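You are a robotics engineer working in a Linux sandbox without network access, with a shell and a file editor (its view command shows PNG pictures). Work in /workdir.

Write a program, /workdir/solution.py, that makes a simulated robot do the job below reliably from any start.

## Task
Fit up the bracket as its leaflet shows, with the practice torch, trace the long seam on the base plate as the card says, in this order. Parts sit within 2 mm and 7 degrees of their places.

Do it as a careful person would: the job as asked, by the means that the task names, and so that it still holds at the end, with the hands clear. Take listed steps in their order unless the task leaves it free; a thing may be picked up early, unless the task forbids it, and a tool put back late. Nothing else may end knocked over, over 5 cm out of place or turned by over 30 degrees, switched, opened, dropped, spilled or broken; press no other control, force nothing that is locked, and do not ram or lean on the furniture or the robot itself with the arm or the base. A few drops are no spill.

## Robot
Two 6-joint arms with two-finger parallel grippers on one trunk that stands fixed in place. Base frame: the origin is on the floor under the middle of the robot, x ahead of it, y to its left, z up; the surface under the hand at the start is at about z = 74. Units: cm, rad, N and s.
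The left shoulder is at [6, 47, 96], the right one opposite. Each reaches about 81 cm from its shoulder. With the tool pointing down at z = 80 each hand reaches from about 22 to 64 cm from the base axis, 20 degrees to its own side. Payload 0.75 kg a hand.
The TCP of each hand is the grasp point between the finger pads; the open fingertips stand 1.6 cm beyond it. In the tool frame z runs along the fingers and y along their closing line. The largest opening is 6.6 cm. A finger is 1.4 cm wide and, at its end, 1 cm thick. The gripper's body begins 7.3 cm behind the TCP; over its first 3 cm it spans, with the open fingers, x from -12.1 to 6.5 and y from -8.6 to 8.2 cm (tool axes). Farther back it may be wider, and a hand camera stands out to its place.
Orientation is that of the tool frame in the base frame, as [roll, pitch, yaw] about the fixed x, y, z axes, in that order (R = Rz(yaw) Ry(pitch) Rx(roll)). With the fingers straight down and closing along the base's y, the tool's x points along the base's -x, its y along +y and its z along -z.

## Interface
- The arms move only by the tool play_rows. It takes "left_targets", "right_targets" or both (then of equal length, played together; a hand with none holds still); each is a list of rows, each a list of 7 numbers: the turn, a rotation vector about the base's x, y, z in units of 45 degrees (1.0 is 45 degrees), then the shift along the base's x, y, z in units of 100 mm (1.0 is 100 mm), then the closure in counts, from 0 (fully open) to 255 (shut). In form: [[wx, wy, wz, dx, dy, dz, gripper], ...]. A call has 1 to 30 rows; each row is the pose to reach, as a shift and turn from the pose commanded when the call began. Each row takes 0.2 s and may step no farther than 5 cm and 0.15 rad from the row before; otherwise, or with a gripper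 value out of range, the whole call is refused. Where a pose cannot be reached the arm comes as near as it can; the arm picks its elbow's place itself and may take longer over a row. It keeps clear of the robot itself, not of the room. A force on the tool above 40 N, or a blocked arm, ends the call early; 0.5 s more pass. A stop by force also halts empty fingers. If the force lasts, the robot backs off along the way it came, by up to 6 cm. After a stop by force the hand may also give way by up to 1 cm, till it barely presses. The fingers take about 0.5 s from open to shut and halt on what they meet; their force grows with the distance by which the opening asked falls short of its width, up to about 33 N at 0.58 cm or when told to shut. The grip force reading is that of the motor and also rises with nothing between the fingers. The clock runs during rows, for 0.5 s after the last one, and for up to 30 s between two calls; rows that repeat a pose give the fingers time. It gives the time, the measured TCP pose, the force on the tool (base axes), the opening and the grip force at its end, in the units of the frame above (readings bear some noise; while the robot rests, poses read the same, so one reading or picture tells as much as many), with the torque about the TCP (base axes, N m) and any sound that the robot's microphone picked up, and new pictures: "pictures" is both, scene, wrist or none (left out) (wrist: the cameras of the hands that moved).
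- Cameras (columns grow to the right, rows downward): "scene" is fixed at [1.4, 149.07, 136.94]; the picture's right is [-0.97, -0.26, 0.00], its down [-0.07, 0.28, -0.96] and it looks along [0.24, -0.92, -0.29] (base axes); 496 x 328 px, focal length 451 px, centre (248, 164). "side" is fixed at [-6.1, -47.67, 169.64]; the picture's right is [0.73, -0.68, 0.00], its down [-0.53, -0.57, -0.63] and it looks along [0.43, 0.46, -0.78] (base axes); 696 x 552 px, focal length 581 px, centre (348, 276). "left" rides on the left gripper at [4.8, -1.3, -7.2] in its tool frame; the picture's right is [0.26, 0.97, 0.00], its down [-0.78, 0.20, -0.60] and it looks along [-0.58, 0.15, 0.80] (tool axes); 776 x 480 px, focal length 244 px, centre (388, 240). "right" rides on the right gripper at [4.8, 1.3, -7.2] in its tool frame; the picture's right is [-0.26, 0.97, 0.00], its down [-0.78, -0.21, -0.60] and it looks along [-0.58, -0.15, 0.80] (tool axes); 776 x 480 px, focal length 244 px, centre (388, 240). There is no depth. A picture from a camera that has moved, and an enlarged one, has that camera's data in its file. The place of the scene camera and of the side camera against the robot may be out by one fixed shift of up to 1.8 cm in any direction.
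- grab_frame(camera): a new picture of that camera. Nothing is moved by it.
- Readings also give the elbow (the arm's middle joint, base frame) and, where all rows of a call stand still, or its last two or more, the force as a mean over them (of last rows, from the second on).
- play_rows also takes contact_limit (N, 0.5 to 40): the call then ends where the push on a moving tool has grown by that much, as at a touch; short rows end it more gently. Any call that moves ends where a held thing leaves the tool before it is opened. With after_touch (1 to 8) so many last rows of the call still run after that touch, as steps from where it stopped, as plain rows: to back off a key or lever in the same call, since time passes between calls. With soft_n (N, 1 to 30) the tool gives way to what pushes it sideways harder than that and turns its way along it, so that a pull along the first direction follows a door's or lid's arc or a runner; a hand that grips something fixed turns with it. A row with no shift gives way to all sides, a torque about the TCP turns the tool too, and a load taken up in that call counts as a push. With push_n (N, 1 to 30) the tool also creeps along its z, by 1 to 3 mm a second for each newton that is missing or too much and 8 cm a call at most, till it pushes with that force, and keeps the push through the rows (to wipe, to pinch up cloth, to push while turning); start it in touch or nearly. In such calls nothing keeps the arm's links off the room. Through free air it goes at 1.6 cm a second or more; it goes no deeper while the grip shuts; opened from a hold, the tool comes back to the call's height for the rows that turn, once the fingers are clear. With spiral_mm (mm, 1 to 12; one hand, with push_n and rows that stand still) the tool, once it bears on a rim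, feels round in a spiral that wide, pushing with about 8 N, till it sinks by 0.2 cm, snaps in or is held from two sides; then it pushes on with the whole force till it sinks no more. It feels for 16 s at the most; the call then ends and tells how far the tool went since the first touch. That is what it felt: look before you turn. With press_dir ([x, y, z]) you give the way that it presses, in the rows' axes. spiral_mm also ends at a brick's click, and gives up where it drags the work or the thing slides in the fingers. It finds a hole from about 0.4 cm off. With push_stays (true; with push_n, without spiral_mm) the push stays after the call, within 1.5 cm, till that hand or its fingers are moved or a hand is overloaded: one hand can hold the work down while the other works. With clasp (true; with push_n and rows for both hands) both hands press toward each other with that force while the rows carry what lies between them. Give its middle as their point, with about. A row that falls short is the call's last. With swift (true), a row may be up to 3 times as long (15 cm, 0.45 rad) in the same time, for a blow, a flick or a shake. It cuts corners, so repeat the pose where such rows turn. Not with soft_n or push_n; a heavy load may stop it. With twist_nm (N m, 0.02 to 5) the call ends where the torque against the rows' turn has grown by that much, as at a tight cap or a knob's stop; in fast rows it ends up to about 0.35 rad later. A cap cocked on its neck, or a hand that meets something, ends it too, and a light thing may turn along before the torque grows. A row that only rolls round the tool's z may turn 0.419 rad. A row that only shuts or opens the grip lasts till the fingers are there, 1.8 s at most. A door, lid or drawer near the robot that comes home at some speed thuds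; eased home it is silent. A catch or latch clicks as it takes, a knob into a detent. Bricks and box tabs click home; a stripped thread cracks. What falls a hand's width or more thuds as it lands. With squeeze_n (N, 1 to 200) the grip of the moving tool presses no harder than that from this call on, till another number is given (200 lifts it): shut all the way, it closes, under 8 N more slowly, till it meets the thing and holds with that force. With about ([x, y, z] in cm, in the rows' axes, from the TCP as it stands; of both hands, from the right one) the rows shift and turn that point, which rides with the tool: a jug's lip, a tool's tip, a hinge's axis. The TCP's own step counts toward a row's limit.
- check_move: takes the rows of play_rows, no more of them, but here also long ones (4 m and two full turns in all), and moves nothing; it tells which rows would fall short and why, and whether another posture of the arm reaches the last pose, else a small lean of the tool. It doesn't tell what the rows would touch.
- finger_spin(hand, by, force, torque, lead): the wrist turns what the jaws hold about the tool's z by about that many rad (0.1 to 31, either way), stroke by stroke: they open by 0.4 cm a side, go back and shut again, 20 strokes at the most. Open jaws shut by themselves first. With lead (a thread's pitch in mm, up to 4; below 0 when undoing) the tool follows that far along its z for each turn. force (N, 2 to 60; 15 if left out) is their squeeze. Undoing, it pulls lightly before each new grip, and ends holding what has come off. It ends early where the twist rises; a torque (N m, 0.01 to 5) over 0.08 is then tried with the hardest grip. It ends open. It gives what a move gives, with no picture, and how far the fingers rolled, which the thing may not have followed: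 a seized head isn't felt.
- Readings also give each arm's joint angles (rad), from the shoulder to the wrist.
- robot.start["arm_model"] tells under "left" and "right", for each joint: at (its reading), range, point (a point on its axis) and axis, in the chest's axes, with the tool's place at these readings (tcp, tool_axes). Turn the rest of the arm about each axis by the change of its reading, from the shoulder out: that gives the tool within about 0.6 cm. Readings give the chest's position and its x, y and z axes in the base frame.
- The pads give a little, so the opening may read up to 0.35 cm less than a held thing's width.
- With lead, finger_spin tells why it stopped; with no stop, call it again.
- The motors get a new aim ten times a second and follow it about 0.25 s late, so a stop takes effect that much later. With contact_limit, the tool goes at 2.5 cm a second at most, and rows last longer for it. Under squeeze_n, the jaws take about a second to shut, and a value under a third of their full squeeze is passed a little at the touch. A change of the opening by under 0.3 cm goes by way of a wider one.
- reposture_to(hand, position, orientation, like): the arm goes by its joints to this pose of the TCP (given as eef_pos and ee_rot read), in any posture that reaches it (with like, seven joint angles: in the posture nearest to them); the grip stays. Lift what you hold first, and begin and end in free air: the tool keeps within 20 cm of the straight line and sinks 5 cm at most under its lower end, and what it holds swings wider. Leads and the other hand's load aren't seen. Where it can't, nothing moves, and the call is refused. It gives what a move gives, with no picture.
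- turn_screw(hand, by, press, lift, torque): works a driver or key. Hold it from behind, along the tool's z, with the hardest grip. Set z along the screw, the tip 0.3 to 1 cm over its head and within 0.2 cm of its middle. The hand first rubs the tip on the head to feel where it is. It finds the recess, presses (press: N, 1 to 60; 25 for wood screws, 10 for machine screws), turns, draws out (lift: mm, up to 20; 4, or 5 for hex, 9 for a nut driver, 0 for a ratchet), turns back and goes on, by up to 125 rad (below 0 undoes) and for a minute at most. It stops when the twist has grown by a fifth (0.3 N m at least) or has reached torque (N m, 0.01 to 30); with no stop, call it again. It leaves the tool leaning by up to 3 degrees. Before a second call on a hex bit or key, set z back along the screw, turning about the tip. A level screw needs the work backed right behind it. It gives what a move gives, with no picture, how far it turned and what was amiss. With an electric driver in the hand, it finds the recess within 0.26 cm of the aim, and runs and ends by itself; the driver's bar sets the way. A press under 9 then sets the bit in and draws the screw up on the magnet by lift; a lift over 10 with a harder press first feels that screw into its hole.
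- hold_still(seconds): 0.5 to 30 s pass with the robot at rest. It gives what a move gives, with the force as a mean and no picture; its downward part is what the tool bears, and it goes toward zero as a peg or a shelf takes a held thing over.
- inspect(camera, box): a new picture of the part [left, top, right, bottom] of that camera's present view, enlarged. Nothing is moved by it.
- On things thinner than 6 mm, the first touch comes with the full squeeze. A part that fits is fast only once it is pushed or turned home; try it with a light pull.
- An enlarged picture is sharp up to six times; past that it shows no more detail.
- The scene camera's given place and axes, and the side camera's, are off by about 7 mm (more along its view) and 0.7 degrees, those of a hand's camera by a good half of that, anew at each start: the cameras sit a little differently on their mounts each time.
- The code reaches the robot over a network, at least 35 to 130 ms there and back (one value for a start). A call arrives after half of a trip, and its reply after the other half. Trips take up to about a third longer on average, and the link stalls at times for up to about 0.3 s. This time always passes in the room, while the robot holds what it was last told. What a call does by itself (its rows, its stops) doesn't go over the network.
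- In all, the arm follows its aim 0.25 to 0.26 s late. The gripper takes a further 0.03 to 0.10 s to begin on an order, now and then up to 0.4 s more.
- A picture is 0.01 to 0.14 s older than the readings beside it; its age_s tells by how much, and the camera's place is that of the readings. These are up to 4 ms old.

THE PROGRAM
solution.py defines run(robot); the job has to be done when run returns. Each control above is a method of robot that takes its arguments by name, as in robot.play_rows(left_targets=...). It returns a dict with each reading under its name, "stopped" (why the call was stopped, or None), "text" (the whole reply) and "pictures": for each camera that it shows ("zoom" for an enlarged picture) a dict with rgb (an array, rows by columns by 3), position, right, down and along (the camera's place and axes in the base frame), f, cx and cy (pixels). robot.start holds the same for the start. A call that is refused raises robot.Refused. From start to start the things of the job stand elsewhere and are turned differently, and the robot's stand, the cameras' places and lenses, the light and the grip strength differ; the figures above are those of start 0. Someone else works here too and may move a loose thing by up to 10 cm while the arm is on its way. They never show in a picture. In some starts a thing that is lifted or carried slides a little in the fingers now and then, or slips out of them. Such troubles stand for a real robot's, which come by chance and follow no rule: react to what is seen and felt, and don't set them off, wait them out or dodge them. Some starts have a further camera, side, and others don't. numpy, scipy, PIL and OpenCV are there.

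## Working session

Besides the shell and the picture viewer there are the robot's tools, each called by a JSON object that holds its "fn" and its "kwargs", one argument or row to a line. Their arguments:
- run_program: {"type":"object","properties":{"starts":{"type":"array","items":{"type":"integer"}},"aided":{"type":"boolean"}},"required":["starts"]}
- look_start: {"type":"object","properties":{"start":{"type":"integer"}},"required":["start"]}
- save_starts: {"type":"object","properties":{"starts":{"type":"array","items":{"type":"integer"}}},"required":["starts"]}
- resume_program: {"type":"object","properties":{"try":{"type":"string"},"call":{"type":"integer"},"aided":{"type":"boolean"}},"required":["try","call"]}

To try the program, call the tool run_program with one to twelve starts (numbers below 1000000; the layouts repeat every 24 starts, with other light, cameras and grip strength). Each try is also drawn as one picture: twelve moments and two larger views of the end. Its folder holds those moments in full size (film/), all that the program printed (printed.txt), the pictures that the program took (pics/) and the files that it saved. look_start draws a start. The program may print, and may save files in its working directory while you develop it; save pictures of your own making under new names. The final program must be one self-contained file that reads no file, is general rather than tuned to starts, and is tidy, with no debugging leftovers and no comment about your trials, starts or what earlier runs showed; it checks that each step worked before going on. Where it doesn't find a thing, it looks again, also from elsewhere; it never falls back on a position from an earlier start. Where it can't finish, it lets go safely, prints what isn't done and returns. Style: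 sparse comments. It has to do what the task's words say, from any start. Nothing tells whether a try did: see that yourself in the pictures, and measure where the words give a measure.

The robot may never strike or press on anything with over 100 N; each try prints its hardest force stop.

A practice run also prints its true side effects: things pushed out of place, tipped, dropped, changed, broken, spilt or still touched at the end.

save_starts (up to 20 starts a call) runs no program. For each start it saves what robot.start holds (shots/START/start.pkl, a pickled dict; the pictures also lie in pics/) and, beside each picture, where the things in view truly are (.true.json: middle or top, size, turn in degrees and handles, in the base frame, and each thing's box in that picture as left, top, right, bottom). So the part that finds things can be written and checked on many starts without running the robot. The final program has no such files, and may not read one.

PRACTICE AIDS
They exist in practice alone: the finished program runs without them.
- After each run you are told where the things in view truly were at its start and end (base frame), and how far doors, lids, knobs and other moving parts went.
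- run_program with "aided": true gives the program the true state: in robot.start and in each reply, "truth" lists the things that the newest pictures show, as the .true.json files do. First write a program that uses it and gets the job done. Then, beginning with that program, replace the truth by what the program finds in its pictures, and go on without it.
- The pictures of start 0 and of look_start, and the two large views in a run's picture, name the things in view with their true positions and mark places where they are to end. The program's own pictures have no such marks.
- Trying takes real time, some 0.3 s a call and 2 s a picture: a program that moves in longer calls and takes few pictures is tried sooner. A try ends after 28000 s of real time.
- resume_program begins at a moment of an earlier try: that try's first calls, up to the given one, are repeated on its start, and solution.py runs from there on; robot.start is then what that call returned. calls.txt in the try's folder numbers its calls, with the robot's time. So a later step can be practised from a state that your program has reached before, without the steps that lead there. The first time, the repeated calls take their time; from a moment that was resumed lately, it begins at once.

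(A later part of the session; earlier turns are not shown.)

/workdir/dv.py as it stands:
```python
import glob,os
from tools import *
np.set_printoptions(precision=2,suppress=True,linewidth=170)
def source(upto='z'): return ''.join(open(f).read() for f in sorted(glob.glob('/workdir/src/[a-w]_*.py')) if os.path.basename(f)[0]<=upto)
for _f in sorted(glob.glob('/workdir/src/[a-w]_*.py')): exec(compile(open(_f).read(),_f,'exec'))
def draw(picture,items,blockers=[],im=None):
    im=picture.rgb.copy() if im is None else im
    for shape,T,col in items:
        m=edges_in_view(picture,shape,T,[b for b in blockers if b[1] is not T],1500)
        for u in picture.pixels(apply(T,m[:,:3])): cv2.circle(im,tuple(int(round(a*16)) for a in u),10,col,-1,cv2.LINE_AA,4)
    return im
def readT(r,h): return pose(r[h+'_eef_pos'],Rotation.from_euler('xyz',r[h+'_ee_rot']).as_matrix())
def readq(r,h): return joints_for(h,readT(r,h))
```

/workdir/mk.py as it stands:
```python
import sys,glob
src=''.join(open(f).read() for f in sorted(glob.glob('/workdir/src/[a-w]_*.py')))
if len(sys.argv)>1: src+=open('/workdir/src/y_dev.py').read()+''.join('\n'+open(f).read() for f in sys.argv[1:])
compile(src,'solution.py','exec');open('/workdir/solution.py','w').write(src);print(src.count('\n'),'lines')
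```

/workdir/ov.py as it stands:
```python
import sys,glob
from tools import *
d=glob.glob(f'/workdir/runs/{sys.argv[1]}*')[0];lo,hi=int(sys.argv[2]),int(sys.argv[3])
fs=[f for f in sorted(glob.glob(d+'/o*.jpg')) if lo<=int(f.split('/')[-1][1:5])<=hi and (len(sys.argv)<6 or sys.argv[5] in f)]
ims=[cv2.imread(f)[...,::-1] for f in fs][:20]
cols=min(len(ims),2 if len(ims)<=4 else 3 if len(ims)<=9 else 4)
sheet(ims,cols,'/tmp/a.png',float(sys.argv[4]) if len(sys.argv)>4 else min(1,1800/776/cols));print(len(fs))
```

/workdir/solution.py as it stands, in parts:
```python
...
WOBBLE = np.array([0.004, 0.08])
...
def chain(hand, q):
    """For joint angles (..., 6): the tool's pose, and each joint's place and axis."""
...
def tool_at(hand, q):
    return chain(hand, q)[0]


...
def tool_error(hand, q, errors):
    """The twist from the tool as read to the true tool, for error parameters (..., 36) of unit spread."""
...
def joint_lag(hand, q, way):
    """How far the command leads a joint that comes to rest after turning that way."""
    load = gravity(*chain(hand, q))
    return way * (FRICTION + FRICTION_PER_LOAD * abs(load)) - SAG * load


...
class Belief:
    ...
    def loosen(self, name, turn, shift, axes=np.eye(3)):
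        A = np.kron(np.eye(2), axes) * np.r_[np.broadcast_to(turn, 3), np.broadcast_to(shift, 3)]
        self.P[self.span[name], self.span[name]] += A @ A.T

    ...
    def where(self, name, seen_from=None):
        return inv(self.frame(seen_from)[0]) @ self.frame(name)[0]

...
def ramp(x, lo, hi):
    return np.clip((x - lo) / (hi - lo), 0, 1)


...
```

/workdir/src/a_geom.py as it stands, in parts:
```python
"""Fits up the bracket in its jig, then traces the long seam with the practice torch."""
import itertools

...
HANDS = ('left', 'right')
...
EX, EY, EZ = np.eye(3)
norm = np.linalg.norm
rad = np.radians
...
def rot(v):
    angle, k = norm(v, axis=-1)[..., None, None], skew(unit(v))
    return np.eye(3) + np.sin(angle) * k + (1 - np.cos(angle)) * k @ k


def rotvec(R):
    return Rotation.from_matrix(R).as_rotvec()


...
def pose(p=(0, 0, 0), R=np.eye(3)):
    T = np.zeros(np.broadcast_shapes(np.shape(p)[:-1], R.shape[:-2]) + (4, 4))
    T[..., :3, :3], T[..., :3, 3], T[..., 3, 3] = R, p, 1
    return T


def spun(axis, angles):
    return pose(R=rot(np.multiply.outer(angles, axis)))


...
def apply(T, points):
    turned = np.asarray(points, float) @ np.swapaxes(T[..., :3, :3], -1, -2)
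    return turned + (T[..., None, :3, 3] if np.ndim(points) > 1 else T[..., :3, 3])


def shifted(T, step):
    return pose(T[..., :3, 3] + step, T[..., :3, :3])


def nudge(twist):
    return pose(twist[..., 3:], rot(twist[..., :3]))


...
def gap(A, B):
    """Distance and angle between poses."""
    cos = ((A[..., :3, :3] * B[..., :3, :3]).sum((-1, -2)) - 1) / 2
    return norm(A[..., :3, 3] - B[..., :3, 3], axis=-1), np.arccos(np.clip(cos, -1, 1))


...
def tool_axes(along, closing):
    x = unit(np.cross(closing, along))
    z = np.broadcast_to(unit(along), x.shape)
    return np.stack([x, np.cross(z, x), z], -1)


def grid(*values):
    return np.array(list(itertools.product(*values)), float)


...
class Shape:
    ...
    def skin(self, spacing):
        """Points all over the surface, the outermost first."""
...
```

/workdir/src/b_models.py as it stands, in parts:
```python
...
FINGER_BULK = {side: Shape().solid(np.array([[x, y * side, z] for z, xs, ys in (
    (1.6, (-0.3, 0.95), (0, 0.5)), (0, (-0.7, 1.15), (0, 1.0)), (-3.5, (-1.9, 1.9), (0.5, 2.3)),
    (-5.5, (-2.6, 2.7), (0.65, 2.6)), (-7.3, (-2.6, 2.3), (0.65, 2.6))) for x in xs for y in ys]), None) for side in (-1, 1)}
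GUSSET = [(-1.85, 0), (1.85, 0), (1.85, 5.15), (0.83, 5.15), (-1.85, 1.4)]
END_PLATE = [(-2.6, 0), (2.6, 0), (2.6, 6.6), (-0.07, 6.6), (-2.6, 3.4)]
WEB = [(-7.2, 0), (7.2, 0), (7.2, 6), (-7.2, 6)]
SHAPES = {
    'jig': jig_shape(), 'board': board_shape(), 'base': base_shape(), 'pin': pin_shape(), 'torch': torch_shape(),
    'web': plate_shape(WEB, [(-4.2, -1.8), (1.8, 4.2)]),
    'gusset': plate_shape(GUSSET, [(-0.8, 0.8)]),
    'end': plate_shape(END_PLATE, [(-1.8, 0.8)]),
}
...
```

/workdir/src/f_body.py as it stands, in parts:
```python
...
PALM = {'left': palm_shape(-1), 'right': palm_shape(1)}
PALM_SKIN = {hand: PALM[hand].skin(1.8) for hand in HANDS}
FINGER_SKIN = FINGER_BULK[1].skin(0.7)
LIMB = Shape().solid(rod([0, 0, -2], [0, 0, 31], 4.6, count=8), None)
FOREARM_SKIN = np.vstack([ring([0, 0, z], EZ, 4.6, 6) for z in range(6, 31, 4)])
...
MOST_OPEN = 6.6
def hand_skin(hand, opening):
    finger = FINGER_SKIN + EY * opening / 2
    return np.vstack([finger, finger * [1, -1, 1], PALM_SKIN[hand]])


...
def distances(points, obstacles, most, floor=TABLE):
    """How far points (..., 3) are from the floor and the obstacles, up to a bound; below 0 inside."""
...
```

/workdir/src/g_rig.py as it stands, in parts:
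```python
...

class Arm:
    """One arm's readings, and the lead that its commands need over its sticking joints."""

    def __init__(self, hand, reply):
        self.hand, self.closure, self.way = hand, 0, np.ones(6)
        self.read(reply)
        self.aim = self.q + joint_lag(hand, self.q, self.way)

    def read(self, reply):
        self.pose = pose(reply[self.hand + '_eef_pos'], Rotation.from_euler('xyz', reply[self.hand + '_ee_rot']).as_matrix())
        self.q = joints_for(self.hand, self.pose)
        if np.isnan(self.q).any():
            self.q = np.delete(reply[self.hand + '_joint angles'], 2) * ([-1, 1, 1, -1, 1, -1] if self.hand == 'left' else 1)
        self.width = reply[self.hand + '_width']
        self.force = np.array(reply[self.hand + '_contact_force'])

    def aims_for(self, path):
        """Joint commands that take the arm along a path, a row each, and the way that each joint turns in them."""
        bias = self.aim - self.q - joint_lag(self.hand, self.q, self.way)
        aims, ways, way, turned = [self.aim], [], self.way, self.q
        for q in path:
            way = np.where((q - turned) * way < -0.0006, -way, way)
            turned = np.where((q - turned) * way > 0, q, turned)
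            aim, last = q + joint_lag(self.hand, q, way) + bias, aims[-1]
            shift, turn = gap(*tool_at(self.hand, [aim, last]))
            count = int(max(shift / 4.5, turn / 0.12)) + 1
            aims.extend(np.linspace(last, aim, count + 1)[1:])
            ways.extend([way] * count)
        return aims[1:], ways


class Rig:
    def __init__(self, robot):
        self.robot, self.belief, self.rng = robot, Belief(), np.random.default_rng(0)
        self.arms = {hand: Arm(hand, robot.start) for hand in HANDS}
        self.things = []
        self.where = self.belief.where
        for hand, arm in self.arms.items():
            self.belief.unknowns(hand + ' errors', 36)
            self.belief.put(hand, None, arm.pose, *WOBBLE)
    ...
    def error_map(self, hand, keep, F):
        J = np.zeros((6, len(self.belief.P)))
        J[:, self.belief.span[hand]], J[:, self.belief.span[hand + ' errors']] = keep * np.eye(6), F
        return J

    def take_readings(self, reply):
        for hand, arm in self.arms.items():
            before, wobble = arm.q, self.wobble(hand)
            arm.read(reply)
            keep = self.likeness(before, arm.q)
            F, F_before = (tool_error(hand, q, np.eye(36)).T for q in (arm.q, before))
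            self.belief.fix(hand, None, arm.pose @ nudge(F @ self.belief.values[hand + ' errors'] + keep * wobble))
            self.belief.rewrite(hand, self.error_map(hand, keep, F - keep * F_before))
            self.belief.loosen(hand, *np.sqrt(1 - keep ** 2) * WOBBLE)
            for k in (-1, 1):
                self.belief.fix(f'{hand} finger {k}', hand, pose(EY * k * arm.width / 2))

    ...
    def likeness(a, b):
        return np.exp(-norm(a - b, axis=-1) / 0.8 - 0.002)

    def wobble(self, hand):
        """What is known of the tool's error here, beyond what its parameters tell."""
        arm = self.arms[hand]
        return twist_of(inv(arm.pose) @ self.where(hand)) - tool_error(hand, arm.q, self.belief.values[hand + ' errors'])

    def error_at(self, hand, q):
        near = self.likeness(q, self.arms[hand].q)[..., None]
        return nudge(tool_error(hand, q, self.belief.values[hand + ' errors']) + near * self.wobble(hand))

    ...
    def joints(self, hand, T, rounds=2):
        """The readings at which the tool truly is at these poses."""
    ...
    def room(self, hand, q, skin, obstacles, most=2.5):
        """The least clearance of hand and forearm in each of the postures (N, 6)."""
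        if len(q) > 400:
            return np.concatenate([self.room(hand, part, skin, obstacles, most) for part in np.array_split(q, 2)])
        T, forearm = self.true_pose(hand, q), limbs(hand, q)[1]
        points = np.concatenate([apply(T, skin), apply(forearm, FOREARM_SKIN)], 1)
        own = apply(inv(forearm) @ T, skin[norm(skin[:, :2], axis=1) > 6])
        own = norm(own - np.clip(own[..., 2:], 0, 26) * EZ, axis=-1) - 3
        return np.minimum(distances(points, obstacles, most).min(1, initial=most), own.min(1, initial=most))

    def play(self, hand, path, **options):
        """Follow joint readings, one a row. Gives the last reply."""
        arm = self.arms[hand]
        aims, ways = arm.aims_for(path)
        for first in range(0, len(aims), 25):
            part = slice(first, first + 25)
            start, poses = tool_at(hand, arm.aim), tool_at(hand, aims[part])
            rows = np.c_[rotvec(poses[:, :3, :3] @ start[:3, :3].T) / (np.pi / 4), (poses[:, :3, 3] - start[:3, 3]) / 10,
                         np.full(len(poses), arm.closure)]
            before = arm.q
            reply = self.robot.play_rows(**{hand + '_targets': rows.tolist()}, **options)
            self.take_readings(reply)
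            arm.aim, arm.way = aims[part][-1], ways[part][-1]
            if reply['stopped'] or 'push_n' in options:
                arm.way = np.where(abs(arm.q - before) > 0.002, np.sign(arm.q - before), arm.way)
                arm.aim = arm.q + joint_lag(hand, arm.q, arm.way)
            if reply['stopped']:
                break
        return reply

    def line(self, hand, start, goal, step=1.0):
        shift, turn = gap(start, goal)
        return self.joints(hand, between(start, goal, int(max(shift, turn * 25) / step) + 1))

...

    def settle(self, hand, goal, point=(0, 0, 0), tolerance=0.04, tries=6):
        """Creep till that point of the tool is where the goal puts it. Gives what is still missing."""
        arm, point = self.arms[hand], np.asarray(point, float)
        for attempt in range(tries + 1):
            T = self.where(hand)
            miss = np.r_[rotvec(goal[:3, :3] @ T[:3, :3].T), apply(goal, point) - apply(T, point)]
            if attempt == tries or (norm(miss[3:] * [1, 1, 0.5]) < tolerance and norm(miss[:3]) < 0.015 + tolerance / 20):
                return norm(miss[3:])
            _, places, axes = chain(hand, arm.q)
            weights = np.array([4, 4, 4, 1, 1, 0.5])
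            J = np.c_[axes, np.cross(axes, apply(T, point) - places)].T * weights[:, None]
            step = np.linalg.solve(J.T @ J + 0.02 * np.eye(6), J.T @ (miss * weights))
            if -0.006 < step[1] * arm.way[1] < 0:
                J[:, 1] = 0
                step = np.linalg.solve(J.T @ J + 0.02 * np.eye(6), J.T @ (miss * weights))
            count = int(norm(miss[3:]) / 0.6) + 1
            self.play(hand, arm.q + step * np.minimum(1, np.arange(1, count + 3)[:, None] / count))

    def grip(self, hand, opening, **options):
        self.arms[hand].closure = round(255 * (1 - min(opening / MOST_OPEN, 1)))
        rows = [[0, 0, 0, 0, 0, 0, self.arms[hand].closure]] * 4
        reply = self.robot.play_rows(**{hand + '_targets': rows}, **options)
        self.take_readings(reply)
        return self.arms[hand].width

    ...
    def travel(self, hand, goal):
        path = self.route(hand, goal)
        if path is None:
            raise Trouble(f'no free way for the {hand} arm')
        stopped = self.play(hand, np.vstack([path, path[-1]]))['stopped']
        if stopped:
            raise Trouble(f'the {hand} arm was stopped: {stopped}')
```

```bash
cd /workdir && tail -n +13 runs/013_start22/trace.txt | cut -c1-200
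```

```text
[20] zero 0 [-0.1 -0.5 -0.5] [-1.1 -0.4  2.3  1.4 -1.8 -3.5]
[21] zero 1 [-0.2 -0.6 -0.7] [-1.1 -0.5  3.3  1.2 -2.6 -3.3]
[22] zero 2 [-0.2 -0.8 -1. ] [-1.3  1.1  1.1  1.5  0.8 -3.7]
[23] zero 3 [ 0.1 -0.8 -1. ] [-1.7  1.8 -0.3  1.7  1.3 -4.2]
[24] zero 4 [ 0.1 -0.9 -1.2] [-1.9  1.9  0.3  1.6  0.6 -4.2]
[25] zero 5 [ 0.  -1.  -1.5] [-1.9  1.9  1.4  1.4 -0.5 -4. ]
[26] still [-0.4 -1.6 -2.3]
[27] zero3 0 [-0.5 -1.7 -2.5] [-2.2  2.3  3.9  1.1 -0.6 -3.6]
[28] zero3 1 [-0.5 -1.8 -2.7] [-2.4  2.4  4.5  1.  -1.3 -3.6]
[29] zero3 2 [-0.4 -1.7 -2.8] [-3.2  3.4  2.7  4.   0.  -6.3]
[30] zero3 3 [-0.5 -1.8 -3. ] [-3.2  3.2  3.7  3.9 -0.8 -6.1]
[31] still [-0.4 -2.2 -3.7]
[32] +y 0 [-0.4 -2.2 -3.8] [-3.3  4.7  4.1  1.9 -1.1 -4.7]
[33] +y 1 [-0.4 -2.2 -3.9] [-3.3  4.8  4.2  1.9 -1.4 -4.6]
[34] +y 2 [-0.4 -2.2 -4. ] [-3.3  5.   4.3  1.8 -1.6 -4.6]
[35] +y 3 [-0.4 -2.1 -4. ] [-3.2  5.2  3.9  1.8 -1.4 -4.4]
[36] +y 4 [-0.5 -1.9 -4.1] [-2.7  5.5  3.7  1.7 -1.5 -3.9]
[37] +y 5 [-0.5 -1.7 -4.1] [-2.6  5.6  3.4  2.2 -1.7 -6. ]
[38] +y 6 [-0.5 -1.6 -4.3] [-2.4  6.1  3.3  2.1 -2.  -5.7]
[39] +y 7 [-0.7 -1.4 -4.3] [-1.9  6.   3.4  1.9 -1.9 -5.1]
[40] +y 8 [-0.8 -1.1 -4.3] [-1.5  6.8  1.9  2.9 -0.4 -5.4]
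[41] +y 9 [-1.1 -0.5 -4. ] [-0.2  6.8  0.8  2.7  0.9 -4.3]
[42] +y 10 [-1.2 -0.3 -3.9] [ 0.3  6.8  0.4  2.7  1.4 -3.9]
[43] +y 11 [-1.4 -0.4 -3.9] [ 0.4  6.1  1.6  2.6  0.9 -3.6]
[44] +y 12 [-1.3 -0.2 -3.7] [ 0.6  6.5  0.3  2.7  1.9 -3.7]
[45] +y 13 [-1.4  0.3 -3.5] [ 1.5  6.9 -1.3  2.6  3.2 -3. ]
[46] still [-0.8  1.  -3. ]
[47] -y 0 [-0.8  1.2 -2.9] [ 2.4  9.  -7.   2.1  6.2 -2.4]
[48] -y 1 [-0.7  1.3 -2.9] [ 2.4  9.4 -7.8  2.1  6.6 -2.5]
[49] -y 2 [-0.7  1.3 -3. ] [ 2.4  9.6 -7.7  2.1  6.3 -2.4]
[50] -y 3 [-0.7  1.3 -3.1] [ 2.4  9.7 -7.6  2.1  6.1 -2.3]
[51] -y 4 [-0.8  1.2 -3.3] [ 2.1  9.9 -7.5  3.   6.4 -3.1]
[52] -y 5 [-0.9  1.1 -3.5] [ 2.1  9.8 -6.4  2.8  5.5 -2.9]
[53] -y 6 [-1.2  1.2 -3.8] [ 2.6  9.7 -5.2  2.5  4.5 -2. ]
[54] -y 7 [-1.3  1.  -4.1] [ 2.4  9.5 -3.7  2.4  3.2 -1.8]
[55] -y 8 [-1.5  0.9 -4.3] [ 2.7 10.6 -5.5  2.5  6.7 -1.8]
[56] -y 9 [-1.6  0.7 -4.6] [ 2.5 10.4 -4.   2.3  5.4 -1.7]
[57] -y 10 [-1.6  0.6 -4.8] [ 2.3 10.5 -3.5  2.3  4.7 -1.7]
[58] -y 11 [-1.7  0.5 -5. ] [ 2.3 10.4 -2.4  2.1  3.9 -1.5]
[59] -y 12 [-1.4  0.2 -5.1] [ 1.4 10.7 -2.6  2.3  3.6 -2.4]
[60] -y 13 [-1.5  0.  -5.3] [ 1.4 11.9 -4.5  2.5  7.1 -2.7]
[61] -y 14 [-1.5  0.  -5.4] [ 1.2 10.5 -1.1  2.2  2.3 -2.3]
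[62] -y 15 [-1.5 -0.1 -5.6] [ 1.1 10.6 -0.6  2.1  1.6 -2.3]
[63] -y 16 [-1.1 -0.9 -5.7] [-0.6 11.7 -2.6  2.7  5.1 -4.4]
[64] -y 17 [-1.2 -1.  -5.9] [-0.6 11.5 -1.6  2.6  4.2 -4.2]
[65] -y 18 [-1.3 -1.2 -6.1] [-0.8 11.2 -0.2  2.5  3.2 -4.1]
[66] -y 19 [-1.4 -1.8 -6.5] [-1.7 10.2  3.   2.5  0.6 -5.6]
[67] still [-1.7 -2.4 -7. ]
[68] +x 0 [-1.8 -2.5 -7.2] [-2.2 10.5  4.7  2.4  1.4 -5.6]
[69] +x 1 [-1.8 -2.6 -7.3] [-2.3 10.4  5.2  2.4  1.  -5.7]
[70] +x 2 [-1.8 -2.6 -7.4] [-2.3 10.6  5.3  2.3  0.8 -5.6]
[71] +x 3 [-1.8 -2.7 -7.5] [-2.5 10.5  5.7  2.3  0.3 -5.7]
[72] +x 4 [-1.9 -2.7 -7.6] [-2.3 10.4  6.3  2.2 -0.1 -5.4]
[73] +x 5 [-1.7 -3.  -7.7] [-3.2 10.2  6.9  2.8 -1.1 -8.5]
[74] +x 6 [-1.5 -3.2 -7.6] [-3.8 10.2  6.7  3.  -0.9 -9.2]
[75] +x 7 [-0.9 -3.6 -7.7] [ -5.2  11.    5.5   3.4  -0.9 -10.8]
[76] +x 8 [-0.7 -3.6 -7.6] [ -5.5  11.4   4.5   3.5  -0.3 -11.3]
[77] +x 9 [-0.5 -3.5 -7.4] [ -5.6  11.8   3.1   3.7   0.7 -11.7]
[78] +x 10 [ 0.  -4.2 -7.4] [ -7.3  11.6   3.3   4.1   0.2 -13.6]
[79] +x 11 [ 0.2 -4.1 -7.2] [ -7.4  12.    1.9   4.3   1.3 -14. ]
[80] +x 12 [ 0.5 -3.8 -6.6] [ -7.4  10.9   2.1   4.4  -0.7 -14.2]
[81] +x 13 [ 0.9 -4.  -6.4] [ -8.3  11.2   0.9   4.8   0.1 -15.4]
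[82] still [ 1.7 -3.7 -5.7]
[83] -x 0 [ 1.8 -3.6 -5.7] [ -8.7  11.8  -2.4   4.8   0.2 -14.4]
[84] -x 1 [ 1.8 -3.6 -5.6] [ -8.7  11.6  -2.5   4.8   0.4 -14.5]
[85] -x 2 [ 1.9 -3.6 -5.6] [ -8.9  11.9  -3.    4.9   0.6 -14.6]
[86] -x 3 [ 1.9 -3.6 -5.7] [ -8.9  12.   -2.9   4.9   0.3 -14.6]
[87] -x 4 [ 1.8 -3.6 -5.8] [ -8.7  11.9  -2.3   4.7  -0.1 -14.3]
[88] -x 5 [ 1.8 -3.7 -5.9] [ -8.9  11.9  -1.9   4.7  -0.5 -14.4]
[89] -x 6 [ 1.6 -3.7 -6.1] [ -8.5  13.3  -4.1   4.8   3.2 -14.2]
[90] -x 7 [ 1.6 -3.8 -6.5] [ -8.7  13.7  -3.3   4.6   2.  -14.1]
[91] -x 8 [ 1.4 -3.9 -6.7] [ -8.7  13.1  -1.4   4.9   0.4 -16. ]
[92] -x 9 [ 1.2 -4.  -6.9] [ -8.7  12.7   0.    4.8  -0.6 -15.6]
[93] -x 10 [ 0.6 -4.4 -7.4] [ -8.8  12.2   2.2   5.6  -0.4 -13. ]
[94] -x 11 [ 0.4 -4.4 -7.6] [ -8.1  12.5   2.5   4.3   0.1 -11.6]
[95] -x 12 [ 0.3 -4.5 -7.7] [ -8.7  13.    1.5   6.3   1.8 -13.4]
[96] -x 13 [-0.2 -4.  -8. ] [ -7.2  13.2   2.3   5.8   1.1 -11.5]
[97] -x 14 [-0.8 -4.3 -8.6] [-6.8 12.9  4.8  5.1  0.6 -9.4]
[98] -x 15 [-1.  -4.4 -8.8] [-6.7 12.5  6.3  4.9 -0.4 -9. ]
[99] -x 16 [ -1.9  -4.9 -10.1] [-6.5 12.5 10.8  5.1 -2.6 -8.2]
[100] -x 17 [ -2.1  -4.9 -10.2] [-6.3 12.1 11.8  5.  -3.2 -7.7]
[101] -x 18 [ -2.4  -4.6 -10.2] [-5.4 12.  12.   4.8 -3.1 -6.8]
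[102] -x 19 [ -2.6  -4.6 -10.4] [-5.2 11.8 13.1  4.6 -4.  -6.2]
[103] still [ -2.9  -4.6 -10.5]
[104] -z 0 [ -3.1  -4.6 -10.7] [-4.  11.7 14.4  2.6 -3.6 -4.7]
[105] -z 1 [ -3.2  -4.6 -10.8] [-3.9 11.5 15.1  2.7 -4.4 -5.6]
[106] -z 2 [ -2.9  -4.3 -10.8] [-4.  11.3 15.9  2.6 -7.8 -5.4]
[107] -z 3 [ -3.   -4.3 -10.9] [-3.9 11.2 16.5  2.5 -8.2 -5.2]
[108] -z 4 [ -3.1  -4.4 -11. ] [-3.9 10.9 17.4  2.4 -8.8 -5. ]
[109] -z 5 [ -2.9  -4.3 -11.1] [ -4.3  10.6  18.5   3.1 -11.7  -4.8]
[110] -z 6 [ -3.   -4.3 -11.3] [ -4.2  10.6  19.1   3.  -12.4  -4.5]
[111] -z 7 [ -2.8  -4.  -11.3] [ -3.8  10.6  19.7   1.8 -14.9  -3.3]
[112] -z 8 [ -2.9  -4.1 -11.5] [ -3.8  10.4  20.7   1.7 -15.7  -3.1]
[113] -z 9 [ -2.8  -3.9 -11.6] [ -4.3  10.4  21.1   3.5 -17.6  -4.6]
[114] -z 10 [ -2.9  -3.7 -11.9] [ -3.2  11.8  19.6   1.5 -15.9  -2.3]
[115] -z 11 [ -3.1  -3.8 -12.1] [ -3.1  11.4  21.    1.3 -16.9  -2. ]
[116] still [ -3.2  -3.7 -12.4]
[117] shut 0.02
[121] see side x6.0 
[122] see left x2.7 jig:0.75/0.03 board:0.86/0.05
[123] see right x1.0 jig:0.77/0.62 board:0.79/0.82
[124] STOP stopped in row 12 (right hand): the force on the tool changed by as much as was asked; the commanded pose now lies on the row's line, as far along as 
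[124] touch [35.73 -8.91  1.59] down in tool [-0.63 -0.    0.78] [0.5 1.1 1.4] [0.6 1.2 2.3] visual 0.4
[126]   up [ 0.07 -0.01  0.07]
[129] see side x6.0 
[130] see left x2.7 jig:0.75/0.02 board:0.88/0.02
[131] see right x1.0 jig:0.83/0.13 board:0.77/0.16
[132] STOP stopped in row 13 (right hand): the force on the tool changed by as much as was asked; the commanded pose now lies on the row's line, as far along as 
[132] touch [35.77 -8.72  1.77] down in tool [-0.01 -0.65  0.76] [-0.9 -1.7  2.1] [-0.4  0.6  4. ] visual 0.51
[134]   up [ 0.09 -0.2  -0.1 ]
[138] see side x6.0 right finger -1:0.99/0.10 right finger 1:0.99/0.10
[139] see left x2.7 jig:0.73/0.10 board:0.86/0.06
[140] see right x1.0 jig:0.73/0.18 board:0.78/0.18
[141] STOP stopped in row 12 (right hand): the force on the tool changed by as much as was asked; the commanded pose now lies on the row's line, as far along as 
[141] touch [35.7  -8.9   1.83] down in tool [0.01 0.64 0.77] [-1.5 -3.   1.9] [1.1 2.  2.3] visual 0.54
[143]   up [ 0.08 -0.26  0.2 ]
[147] see side x6.0 
[148] see left x2.7 jig:0.75/0.02 board:0.86/0.01
[149] see right x1.0 jig:0.17/0.20 board:0.84/0.14
[150] STOP stopped in row 12 (right hand): the force on the tool changed by as much as was asked; the commanded pose now lies on the row's line, as far along as 
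[150] touch [35.99 -9.07  1.54] down in tool [0.87 0.   0.5 ] [-2.  -2.8  2.2] [-1.  -0.3  1.5] visual -0.02
[152]   up [0.14 0.13 0.09]
[152] cpu 11
```

```bash
cd /workdir
python3 - <<'E'
p='src/g_rig.py';s=open(p).read()
a=s.index('class Arm');b=s.index('    def read(self')
s=s[:a]+'''class Arm:
    """One arm's readings, and the lead that its commands need over its sticking joints."""

    def __init__(self, hand, reply):
        self.hand, self.closure, self.bias = hand, 0, np.zeros(6)
        self.read(reply)
        self.aim = self.q

'''+s[b:]
a=s.index('    def aims_for');b=s.index('class Rig')
s=s[:a]+'''    def aims_for(self, path, rest):
        """Joint commands, a row each, for a path. At rest they lie amid the friction, where the joints do not creep."""
        path = np.vstack([[self.q] * 3, path] + [path[-1]] * 3 * rest)
        recent = (path[3:] - path[:-3]) / 3 + path[3:] - path[2:-1]
        aims = [self.aim]
        for aim in path[3:] + joint_lag(self.hand, path[3:], np.tanh(recent / 0.0005)) + self.bias:
            shift, turn = gap(*tool_at(self.hand, [aim, aims[-1]]))
            aims.extend(np.linspace(aims[-1], aim, int(max(shift / 4.5, turn / 0.12)) + 2)[1:])
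        return np.array(aims[1:])

    def stopped_on(self, aims, why):
        """Work out where a stop left the command."""
        self.bias, line = np.zeros(6), np.vstack([self.aim, aims])
        line = np.linspace(line[:-1], line[1:], 12).reshape(-1, 6)
        nearest = line[gap(tool_at(self.hand, line), self.pose)[0].argmin()]
        self.aim = nearest if "row's line" in why else self.q


'''+s[b:]
a=s.index('    def play(');b=s.index('    def line(')
s=s[:a]+'''    def play(self, hand, path, rest=True, **options):
        """Follow joint readings, one a row. Gives the last reply."""
        arm = self.arms[hand]
        aims = arm.aims_for(path, rest)
        for part in np.array_split(aims, len(aims) // 25 + 1):
            start, poses = tool_at(hand, arm.aim), tool_at(hand, part)
            rows = np.c_[rotvec(poses[:, :3, :3] @ start[:3, :3].T) / (np.pi / 4), (poses[:, :3, 3] - start[:3, 3]) / 10,
                         np.full(len(poses), arm.closure)]
            reply = self.robot.play_rows(**{hand + '_targets': rows.tolist()}, **options)
            self.take_readings(reply)
            if reply['stopped'] or 'push_n' in options:
                arm.stopped_on(part, reply['stopped'] or '')
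                return reply
            arm.aim = part[-1]
        if rest:
            arm.bias = np.clip(arm.bias + 0.5 * (path[-1] - arm.q), -0.012, 0.012)
        return reply

'''+s[b:]
a=s.index('    def settle(');b=s.index('    def grip(')
s=s[:a]+'''    def settle(self, hand, goal, point=(0, 0, 0), tolerance=0.05, upright=0.4, tries=6):
        """Creep till that point of the tool is where the goal puts it, its height counting by `upright`."""
        arm, point, weights = self.arms[hand], np.asarray(point, float), np.array([2, 2, 2, 1, 1, upright])
        for attempt in range(tries + 1):
            T = self.where(hand)
            miss = np.r_[rotvec(goal[:3, :3] @ T[:3, :3].T), apply(goal, point) - apply(T, point)]
            if attempt == tries or (norm((miss * weights)[3:]) < tolerance and norm(miss[:3]) < 0.015 + tolerance / 20):
                return norm((miss * weights)[3:])
            _, places, axes = chain(hand, arm.q)
            J = np.c_[axes, np.cross(axes, apply(T, point) - places)].T
            for used in ([3, 4, 5], [0, 3, 4, 5], [0, 2, 3, 4, 5], range(6)):
                step = np.zeros(6)
                step[used] = np.linalg.lstsq(J[:, used] * weights[:, None], miss * weights, rcond=1e-3)[0]
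                left = (miss - J @ step) * weights
                if norm(left[3:]) < 0.6 * tolerance and norm(left[:3]) < 0.02:
                    break
            self.play(hand, np.linspace(arm.q, arm.q + step, int(norm(miss[3:]) / 0.6 + norm(miss[:3]) / 0.04) + 2)[1:])

'''+s[b:]
s=s.replace('''            keep = self.likeness(before, arm.q)
''','''            keep = self.likeness(before, arm.q) if (before != arm.q).any() else np.ones(6)
''').replace('''self.error_map(hand, keep, F - keep * F_before))
            self.belief.loosen(hand, *np.sqrt(1 - keep ** 2) * WOBBLE)''','''self.error_map(hand, keep, F - keep[:, None] * F_before))
            self.belief.loosen(hand, *np.sqrt(1 - keep[2:4] ** 2) * WOBBLE)''')
s=s.replace("return np.exp(-norm(a - b, axis=-1) / 0.8 - 0.002)","return np.exp(-norm(a - b, axis=-1)[..., None] / 0.8) * np.repeat([0.88, 0.99], 3)")
s=s.replace("near = self.likeness(q, self.arms[hand].q)[..., None]\n        return nudge(tool_error(hand, q, self.belief.values[hand + ' errors']) + near * self.wobble(hand))",
"wobble = self.likeness(q, self.arms[hand].q) * self.wobble(hand)\n        return nudge(tool_error(hand, q, self.belief.values[hand + ' errors']) + wobble)")
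s=s.replace("self.play(hand, np.vstack([path, path[-1]]))['stopped']","self.play(hand, path)['stopped']")
s=s.replace('''        return np.minimum(distances(points, obstacles, most).min(1, initial=most), own.min(1, initial=most))''',
'''        doubt = np.r_[ramp(-skin[:, 2], 2, 8) * 0.4, np.zeros(len(FOREARM_SKIN))]
        return np.minimum((distances(points, obstacles, most + 0.4) - doubt).min(1), own.min(1, initial=most))''')
open(p,'w').write(s)
p='src/b_models.py';s=open(p).read()
s=s.replace("(1.6, (-0.3, 0.95), (0, 0.5)), (0, (-0.7, 1.15), (0, 1.0)), (-3.5,","(1.6, (-0.7, 0.9), (0, 1.0)), (-1.6, (-1.2, 1.5), (0, 1.6)), (-3.5,")
open(p,'w').write(s)
p='src/f_body.py';s=open(p).read()
s=s.replace("FINGER_SKIN = FINGER_BULK[1].skin(0.7)","FINGER_SKIN = np.array([p for p in FINGER_BULK[1].skin(0.7) if p[2] > -1] + [p for p in FINGER_BULK[1].skin(1.3) if p[2] <= -1])")
s=s.replace("PALM[hand].skin(1.8) for hand","np.array([p for p in PALM[hand].skin(1.7) if p[2] > -13] + [p for p in PALM[hand].skin(3.5) if p[2] <= -13])\n             for hand")
open(p,'w').write(s)
E
cat > src/j_grasps.py <<'E'


# ---------------------------------------------------------------- ways to hold and to lay down each thing

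PAD_END, PAD_HALF_WIDTH, BACK_OFF = 1.6, 0.7, 4.0
Grasps = namedtuple('Grasps', 'poses widths openings costs')
CENTRE_OF_MASS = {'base': (0, 0, 0), 'web': (0, 0, 2.9), 'gusset': (0.3, 0, 1.9), 'end': (0.2, 0, 2.9),
                  'pin': (0, 0, 1.0), 'torch': (0, 2, 0)}
HEFT = {'base': 1.0, 'web': 0.5, 'gusset': 0.15, 'end': 0.25, 'pin': 0.15, 'torch': 0.5}
DEEP, SHALLOW = (2.0, 2.9), (0.45, 0.75, 1.0, 1.4, 2.0)


def box_outline(a0, a1, b0, b1):
    return [(a0, b0), (a1, b0), (a1, b1), (a0, b1)]


# Where the pads can bear: closing axis, middle along it, width, outline in the other two axes, offsets, depths, cost.
PATCHES = {
    'base': [(1, 0, 5.8, box_outline(-11, 11, -0.3, 0.3), (-1.4, 0, 1.4), SHALLOW, 0),
             (2, 0, 0.6, box_outline(-11, 11, -2.9, 2.9), (0,), (3.2,), 1)],
    'web': [(1, 0, 0.5, WEB, (-3, -1.5, 0, 1.5, 3), DEEP, 0),
            (2, 3, 6, box_outline(-1, 1, -0.25, 0.25), (0,), SHALLOW[:3], 1)],
    'gusset': [(1, 0, 0.5, GUSSET, (-1.5, -0.75, 0, 0.75, 1.5), (1.5, 2.2), 0),
               (0, 0, 3.7, box_outline(-0.25, 0.25, 0, 1.4), (-1.2, -0.8, 0, 0.8, 1.2), SHALLOW[:3], 1)],
    'end': [(1, 0, 0.5, END_PLATE, (-1.8, -0.9, 0, 0.9, 1.8), DEEP, 0),
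            (0, 0, 5.2, box_outline(-0.25, 0.25, 0, 3.4), (-0.7, 0, 0.7), SHALLOW[:3], 1)],
    'pin': [(1, 0, 1.8, box_outline(-0.15, 0.15, 0, 2.3), (-0.35, 0, 0.35), (0.8, 1.1, 1.5, 1.9), 0),
            (1, 0, 0.8, box_outline(-0.15, 0.15, -2, 0), (-2.5, 0, 2.5), (0.9, 1.5), 1)],
    'torch': [(0, 0, 3, box_outline(-5.5, 5.5, -0.9, 0.9), (-2.5, 0, 2.5), (1.9, 2.7), 0),
              (2, 0, 3, box_outline(-0.9, 0.9, -5.5, 5.5), (-2.5, 0, 2.5), (1.9, 2.7), 0)],
}


def patch_grasps(kind, axis, middle, width, outline, offsets, depths, extra):
    plane, closing = np.delete(np.eye(3), axis, 0), np.eye(3)[axis]
    centre = plane @ CENTRE_OF_MASS[kind]
    low, high = np.min(outline, 0), np.max(outline, 0)
    points = grid(*(np.arange(a + 0.05, b, 0.1) for a, b in zip(low, high)))
    sides = ConvexHull(outline).equations
    points = points[(points @ sides[:, :2].T + sides[:, 2]).max(1) < 0] - centre
    for angle, offset, depth in itertools.product(rad(np.arange(0, 360, 15)), offsets, depths):
        along, across = np.array([np.cos(angle), np.sin(angle)]), np.array([-np.sin(angle), np.cos(angle)])
        strip = points[abs(points @ across - offset) < PAD_HALF_WIDTH]
        if not len(strip):
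            continue
        tip = (strip @ along).min() + depth
        borne = strip[strip @ along < tip]
        sure = ((borne @ along < tip - 0.2) & (abs(borne @ across - offset) < PAD_HALF_WIDTH - 0.15)).mean()
        lever, moment = norm(borne - borne.mean(0), axis=1).mean(), norm(borne.mean(0)) * HEFT[kind]
        cost = extra + (0.3 + 0.35 * moment) / (lever + 1e-3) + 1.5 * (1 - sure)
        if cost < 4.5 and len(borne) > 20:
            place = (centre + offset * across + (tip - PAD_END) * along) @ plane + middle * closing
            for flip in (-1, 1):
                yield pose(place, tool_axes(along @ plane, closing * flip)), width, min(width + 2, MOST_OPEN), cost


@functools.cache
def grasps_of(kind):
    found = [grasp for patch in PATCHES[kind] for grasp in patch_grasps(kind, *patch)]
    thing = [(SHAPES[kind], np.eye(4))]
    found = [grasp for grasp in found if all(
        distances(apply(grasp[0], hand_skin(hand, grasp[1] + 0.5)), thing, 1, -99).min() > 0.2 for hand in HANDS)]
    return Grasps(*map(np.array, zip(*found)))


def backed(T, distance=BACK_OFF):
    return T @ pose(-distance * EZ)


def like_poses(kind):
    """The turns that leave a thing looking the same."""
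    return spun(EZ, rad(np.arange(0, 360, 15 if kind == 'pin' else 360)))


def lying(kind, R):
    """The thing so turned, on the plane z = 0, with its centre of mass over the origin."""
    T = pose(R=R)
    return shifted(T, -np.r_[apply(T, CENTRE_OF_MASS[kind])[:2], apply(T, SHAPES[kind].corners)[:, 2].min()])


ON_EDGE = [rot(EX * np.pi / 2), rot(-EX * np.pi / 2)]
RESTS = {kind: [lying(kind, R) for R in turns] for kind, turns in {
    'base': [np.eye(3), rot(EX * np.pi)], 'web': ON_EDGE, 'gusset': ON_EDGE, 'end': ON_EDGE,
    'pin': [np.eye(3), rot(EY * np.pi / 2), rot(EX * np.pi)],
    'torch': [rot(EX * rad(13.3)), rot(EY * np.pi / 2), rot(-EY * np.pi / 2)]}.items()}
E
sed -i 's/^import itertools$/import functools\nimport itertools\nfrom collections import namedtuple/' src/a_geom.py
cat > t1.py <<'E'
from dv import *
import time
print(len(hand_skin('left',1)))
for k in PATCHES:
    t=time.time();g=grasps_of(k);print(k,len(g.costs),{w:((g.widths==w).sum(),g.costs[g.widths==w].min().round(2),np.median(g.costs[g.widths==w]).round(2)) for w in set(g.widths)},round(time.time()-t,1))
print(RESTS['torch'][0])
E
python3 t1.py
```

```text
452
base 448 {np.float64(0.6): (np.int64(36), np.float64(2.21), np.float64(2.55)), np.float64(5.8): (np.int64(412), np.float64(0.89), np.float64(2.27))} 0.3
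web 544 {np.float64(0.5): (np.int64(480), np.float64(1.05), np.float64(1.9)), np.float64(6.0): (np.int64(64), np.float64(2.1), np.float64(2.44))} 0.4
gusset 780 {np.float64(0.5): (np.int64(480), np.float64(0.87), np.float64(1.15)), np.float64(3.7): (np.int64(300), np.float64(2.19), np.float64(2.88))} 0.5
end 820 {np.float64(0.5): (np.int64(480), np.float64(0.85), np.float64(1.13)), np.float64(5.2): (np.int64(340), np.float64(2.03), np.float64(3.16))} 0.6
pin 616 {np.float64(0.8): (np.int64(40), np.float64(2.27), np.float64(2.59)), np.float64(1.8): (np.int64(576), np.float64(0.73), np.float64(1.14))} 0.4
torch 395 {np.int64(3): (np.int64(395), np.float64(0.77), np.float64(1.52))} 0.5
[[ 1.    0.    0.    0.  ]
 [ 0.    0.97 -0.23 -1.95]
 [ 0.    0.23  0.97  3.26]
 [ 0.    0.    0.    1.  ]]
```

```bash
cd /workdir && ls && wc -l src/*.py
```

```text
dims.py
dv.py
ex
mk.py
ov.py
pics
runs
shots
solution.py
src
start0
t1.py
t2.py
t3.py
t4.py
t5.py
t6.py
tools.py
  178 src/a_geom.py
  112 src/b_models.py
   91 src/c_arm.py
   87 src/d_belief.py
  192 src/e_vision.py
   53 src/f_body.py
  225 src/g_rig.py
   67 src/h_eyes.py
   85 src/j_grasps.py
   39 src/x_base.py
   74 src/y_dev.py
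 1203 total
```

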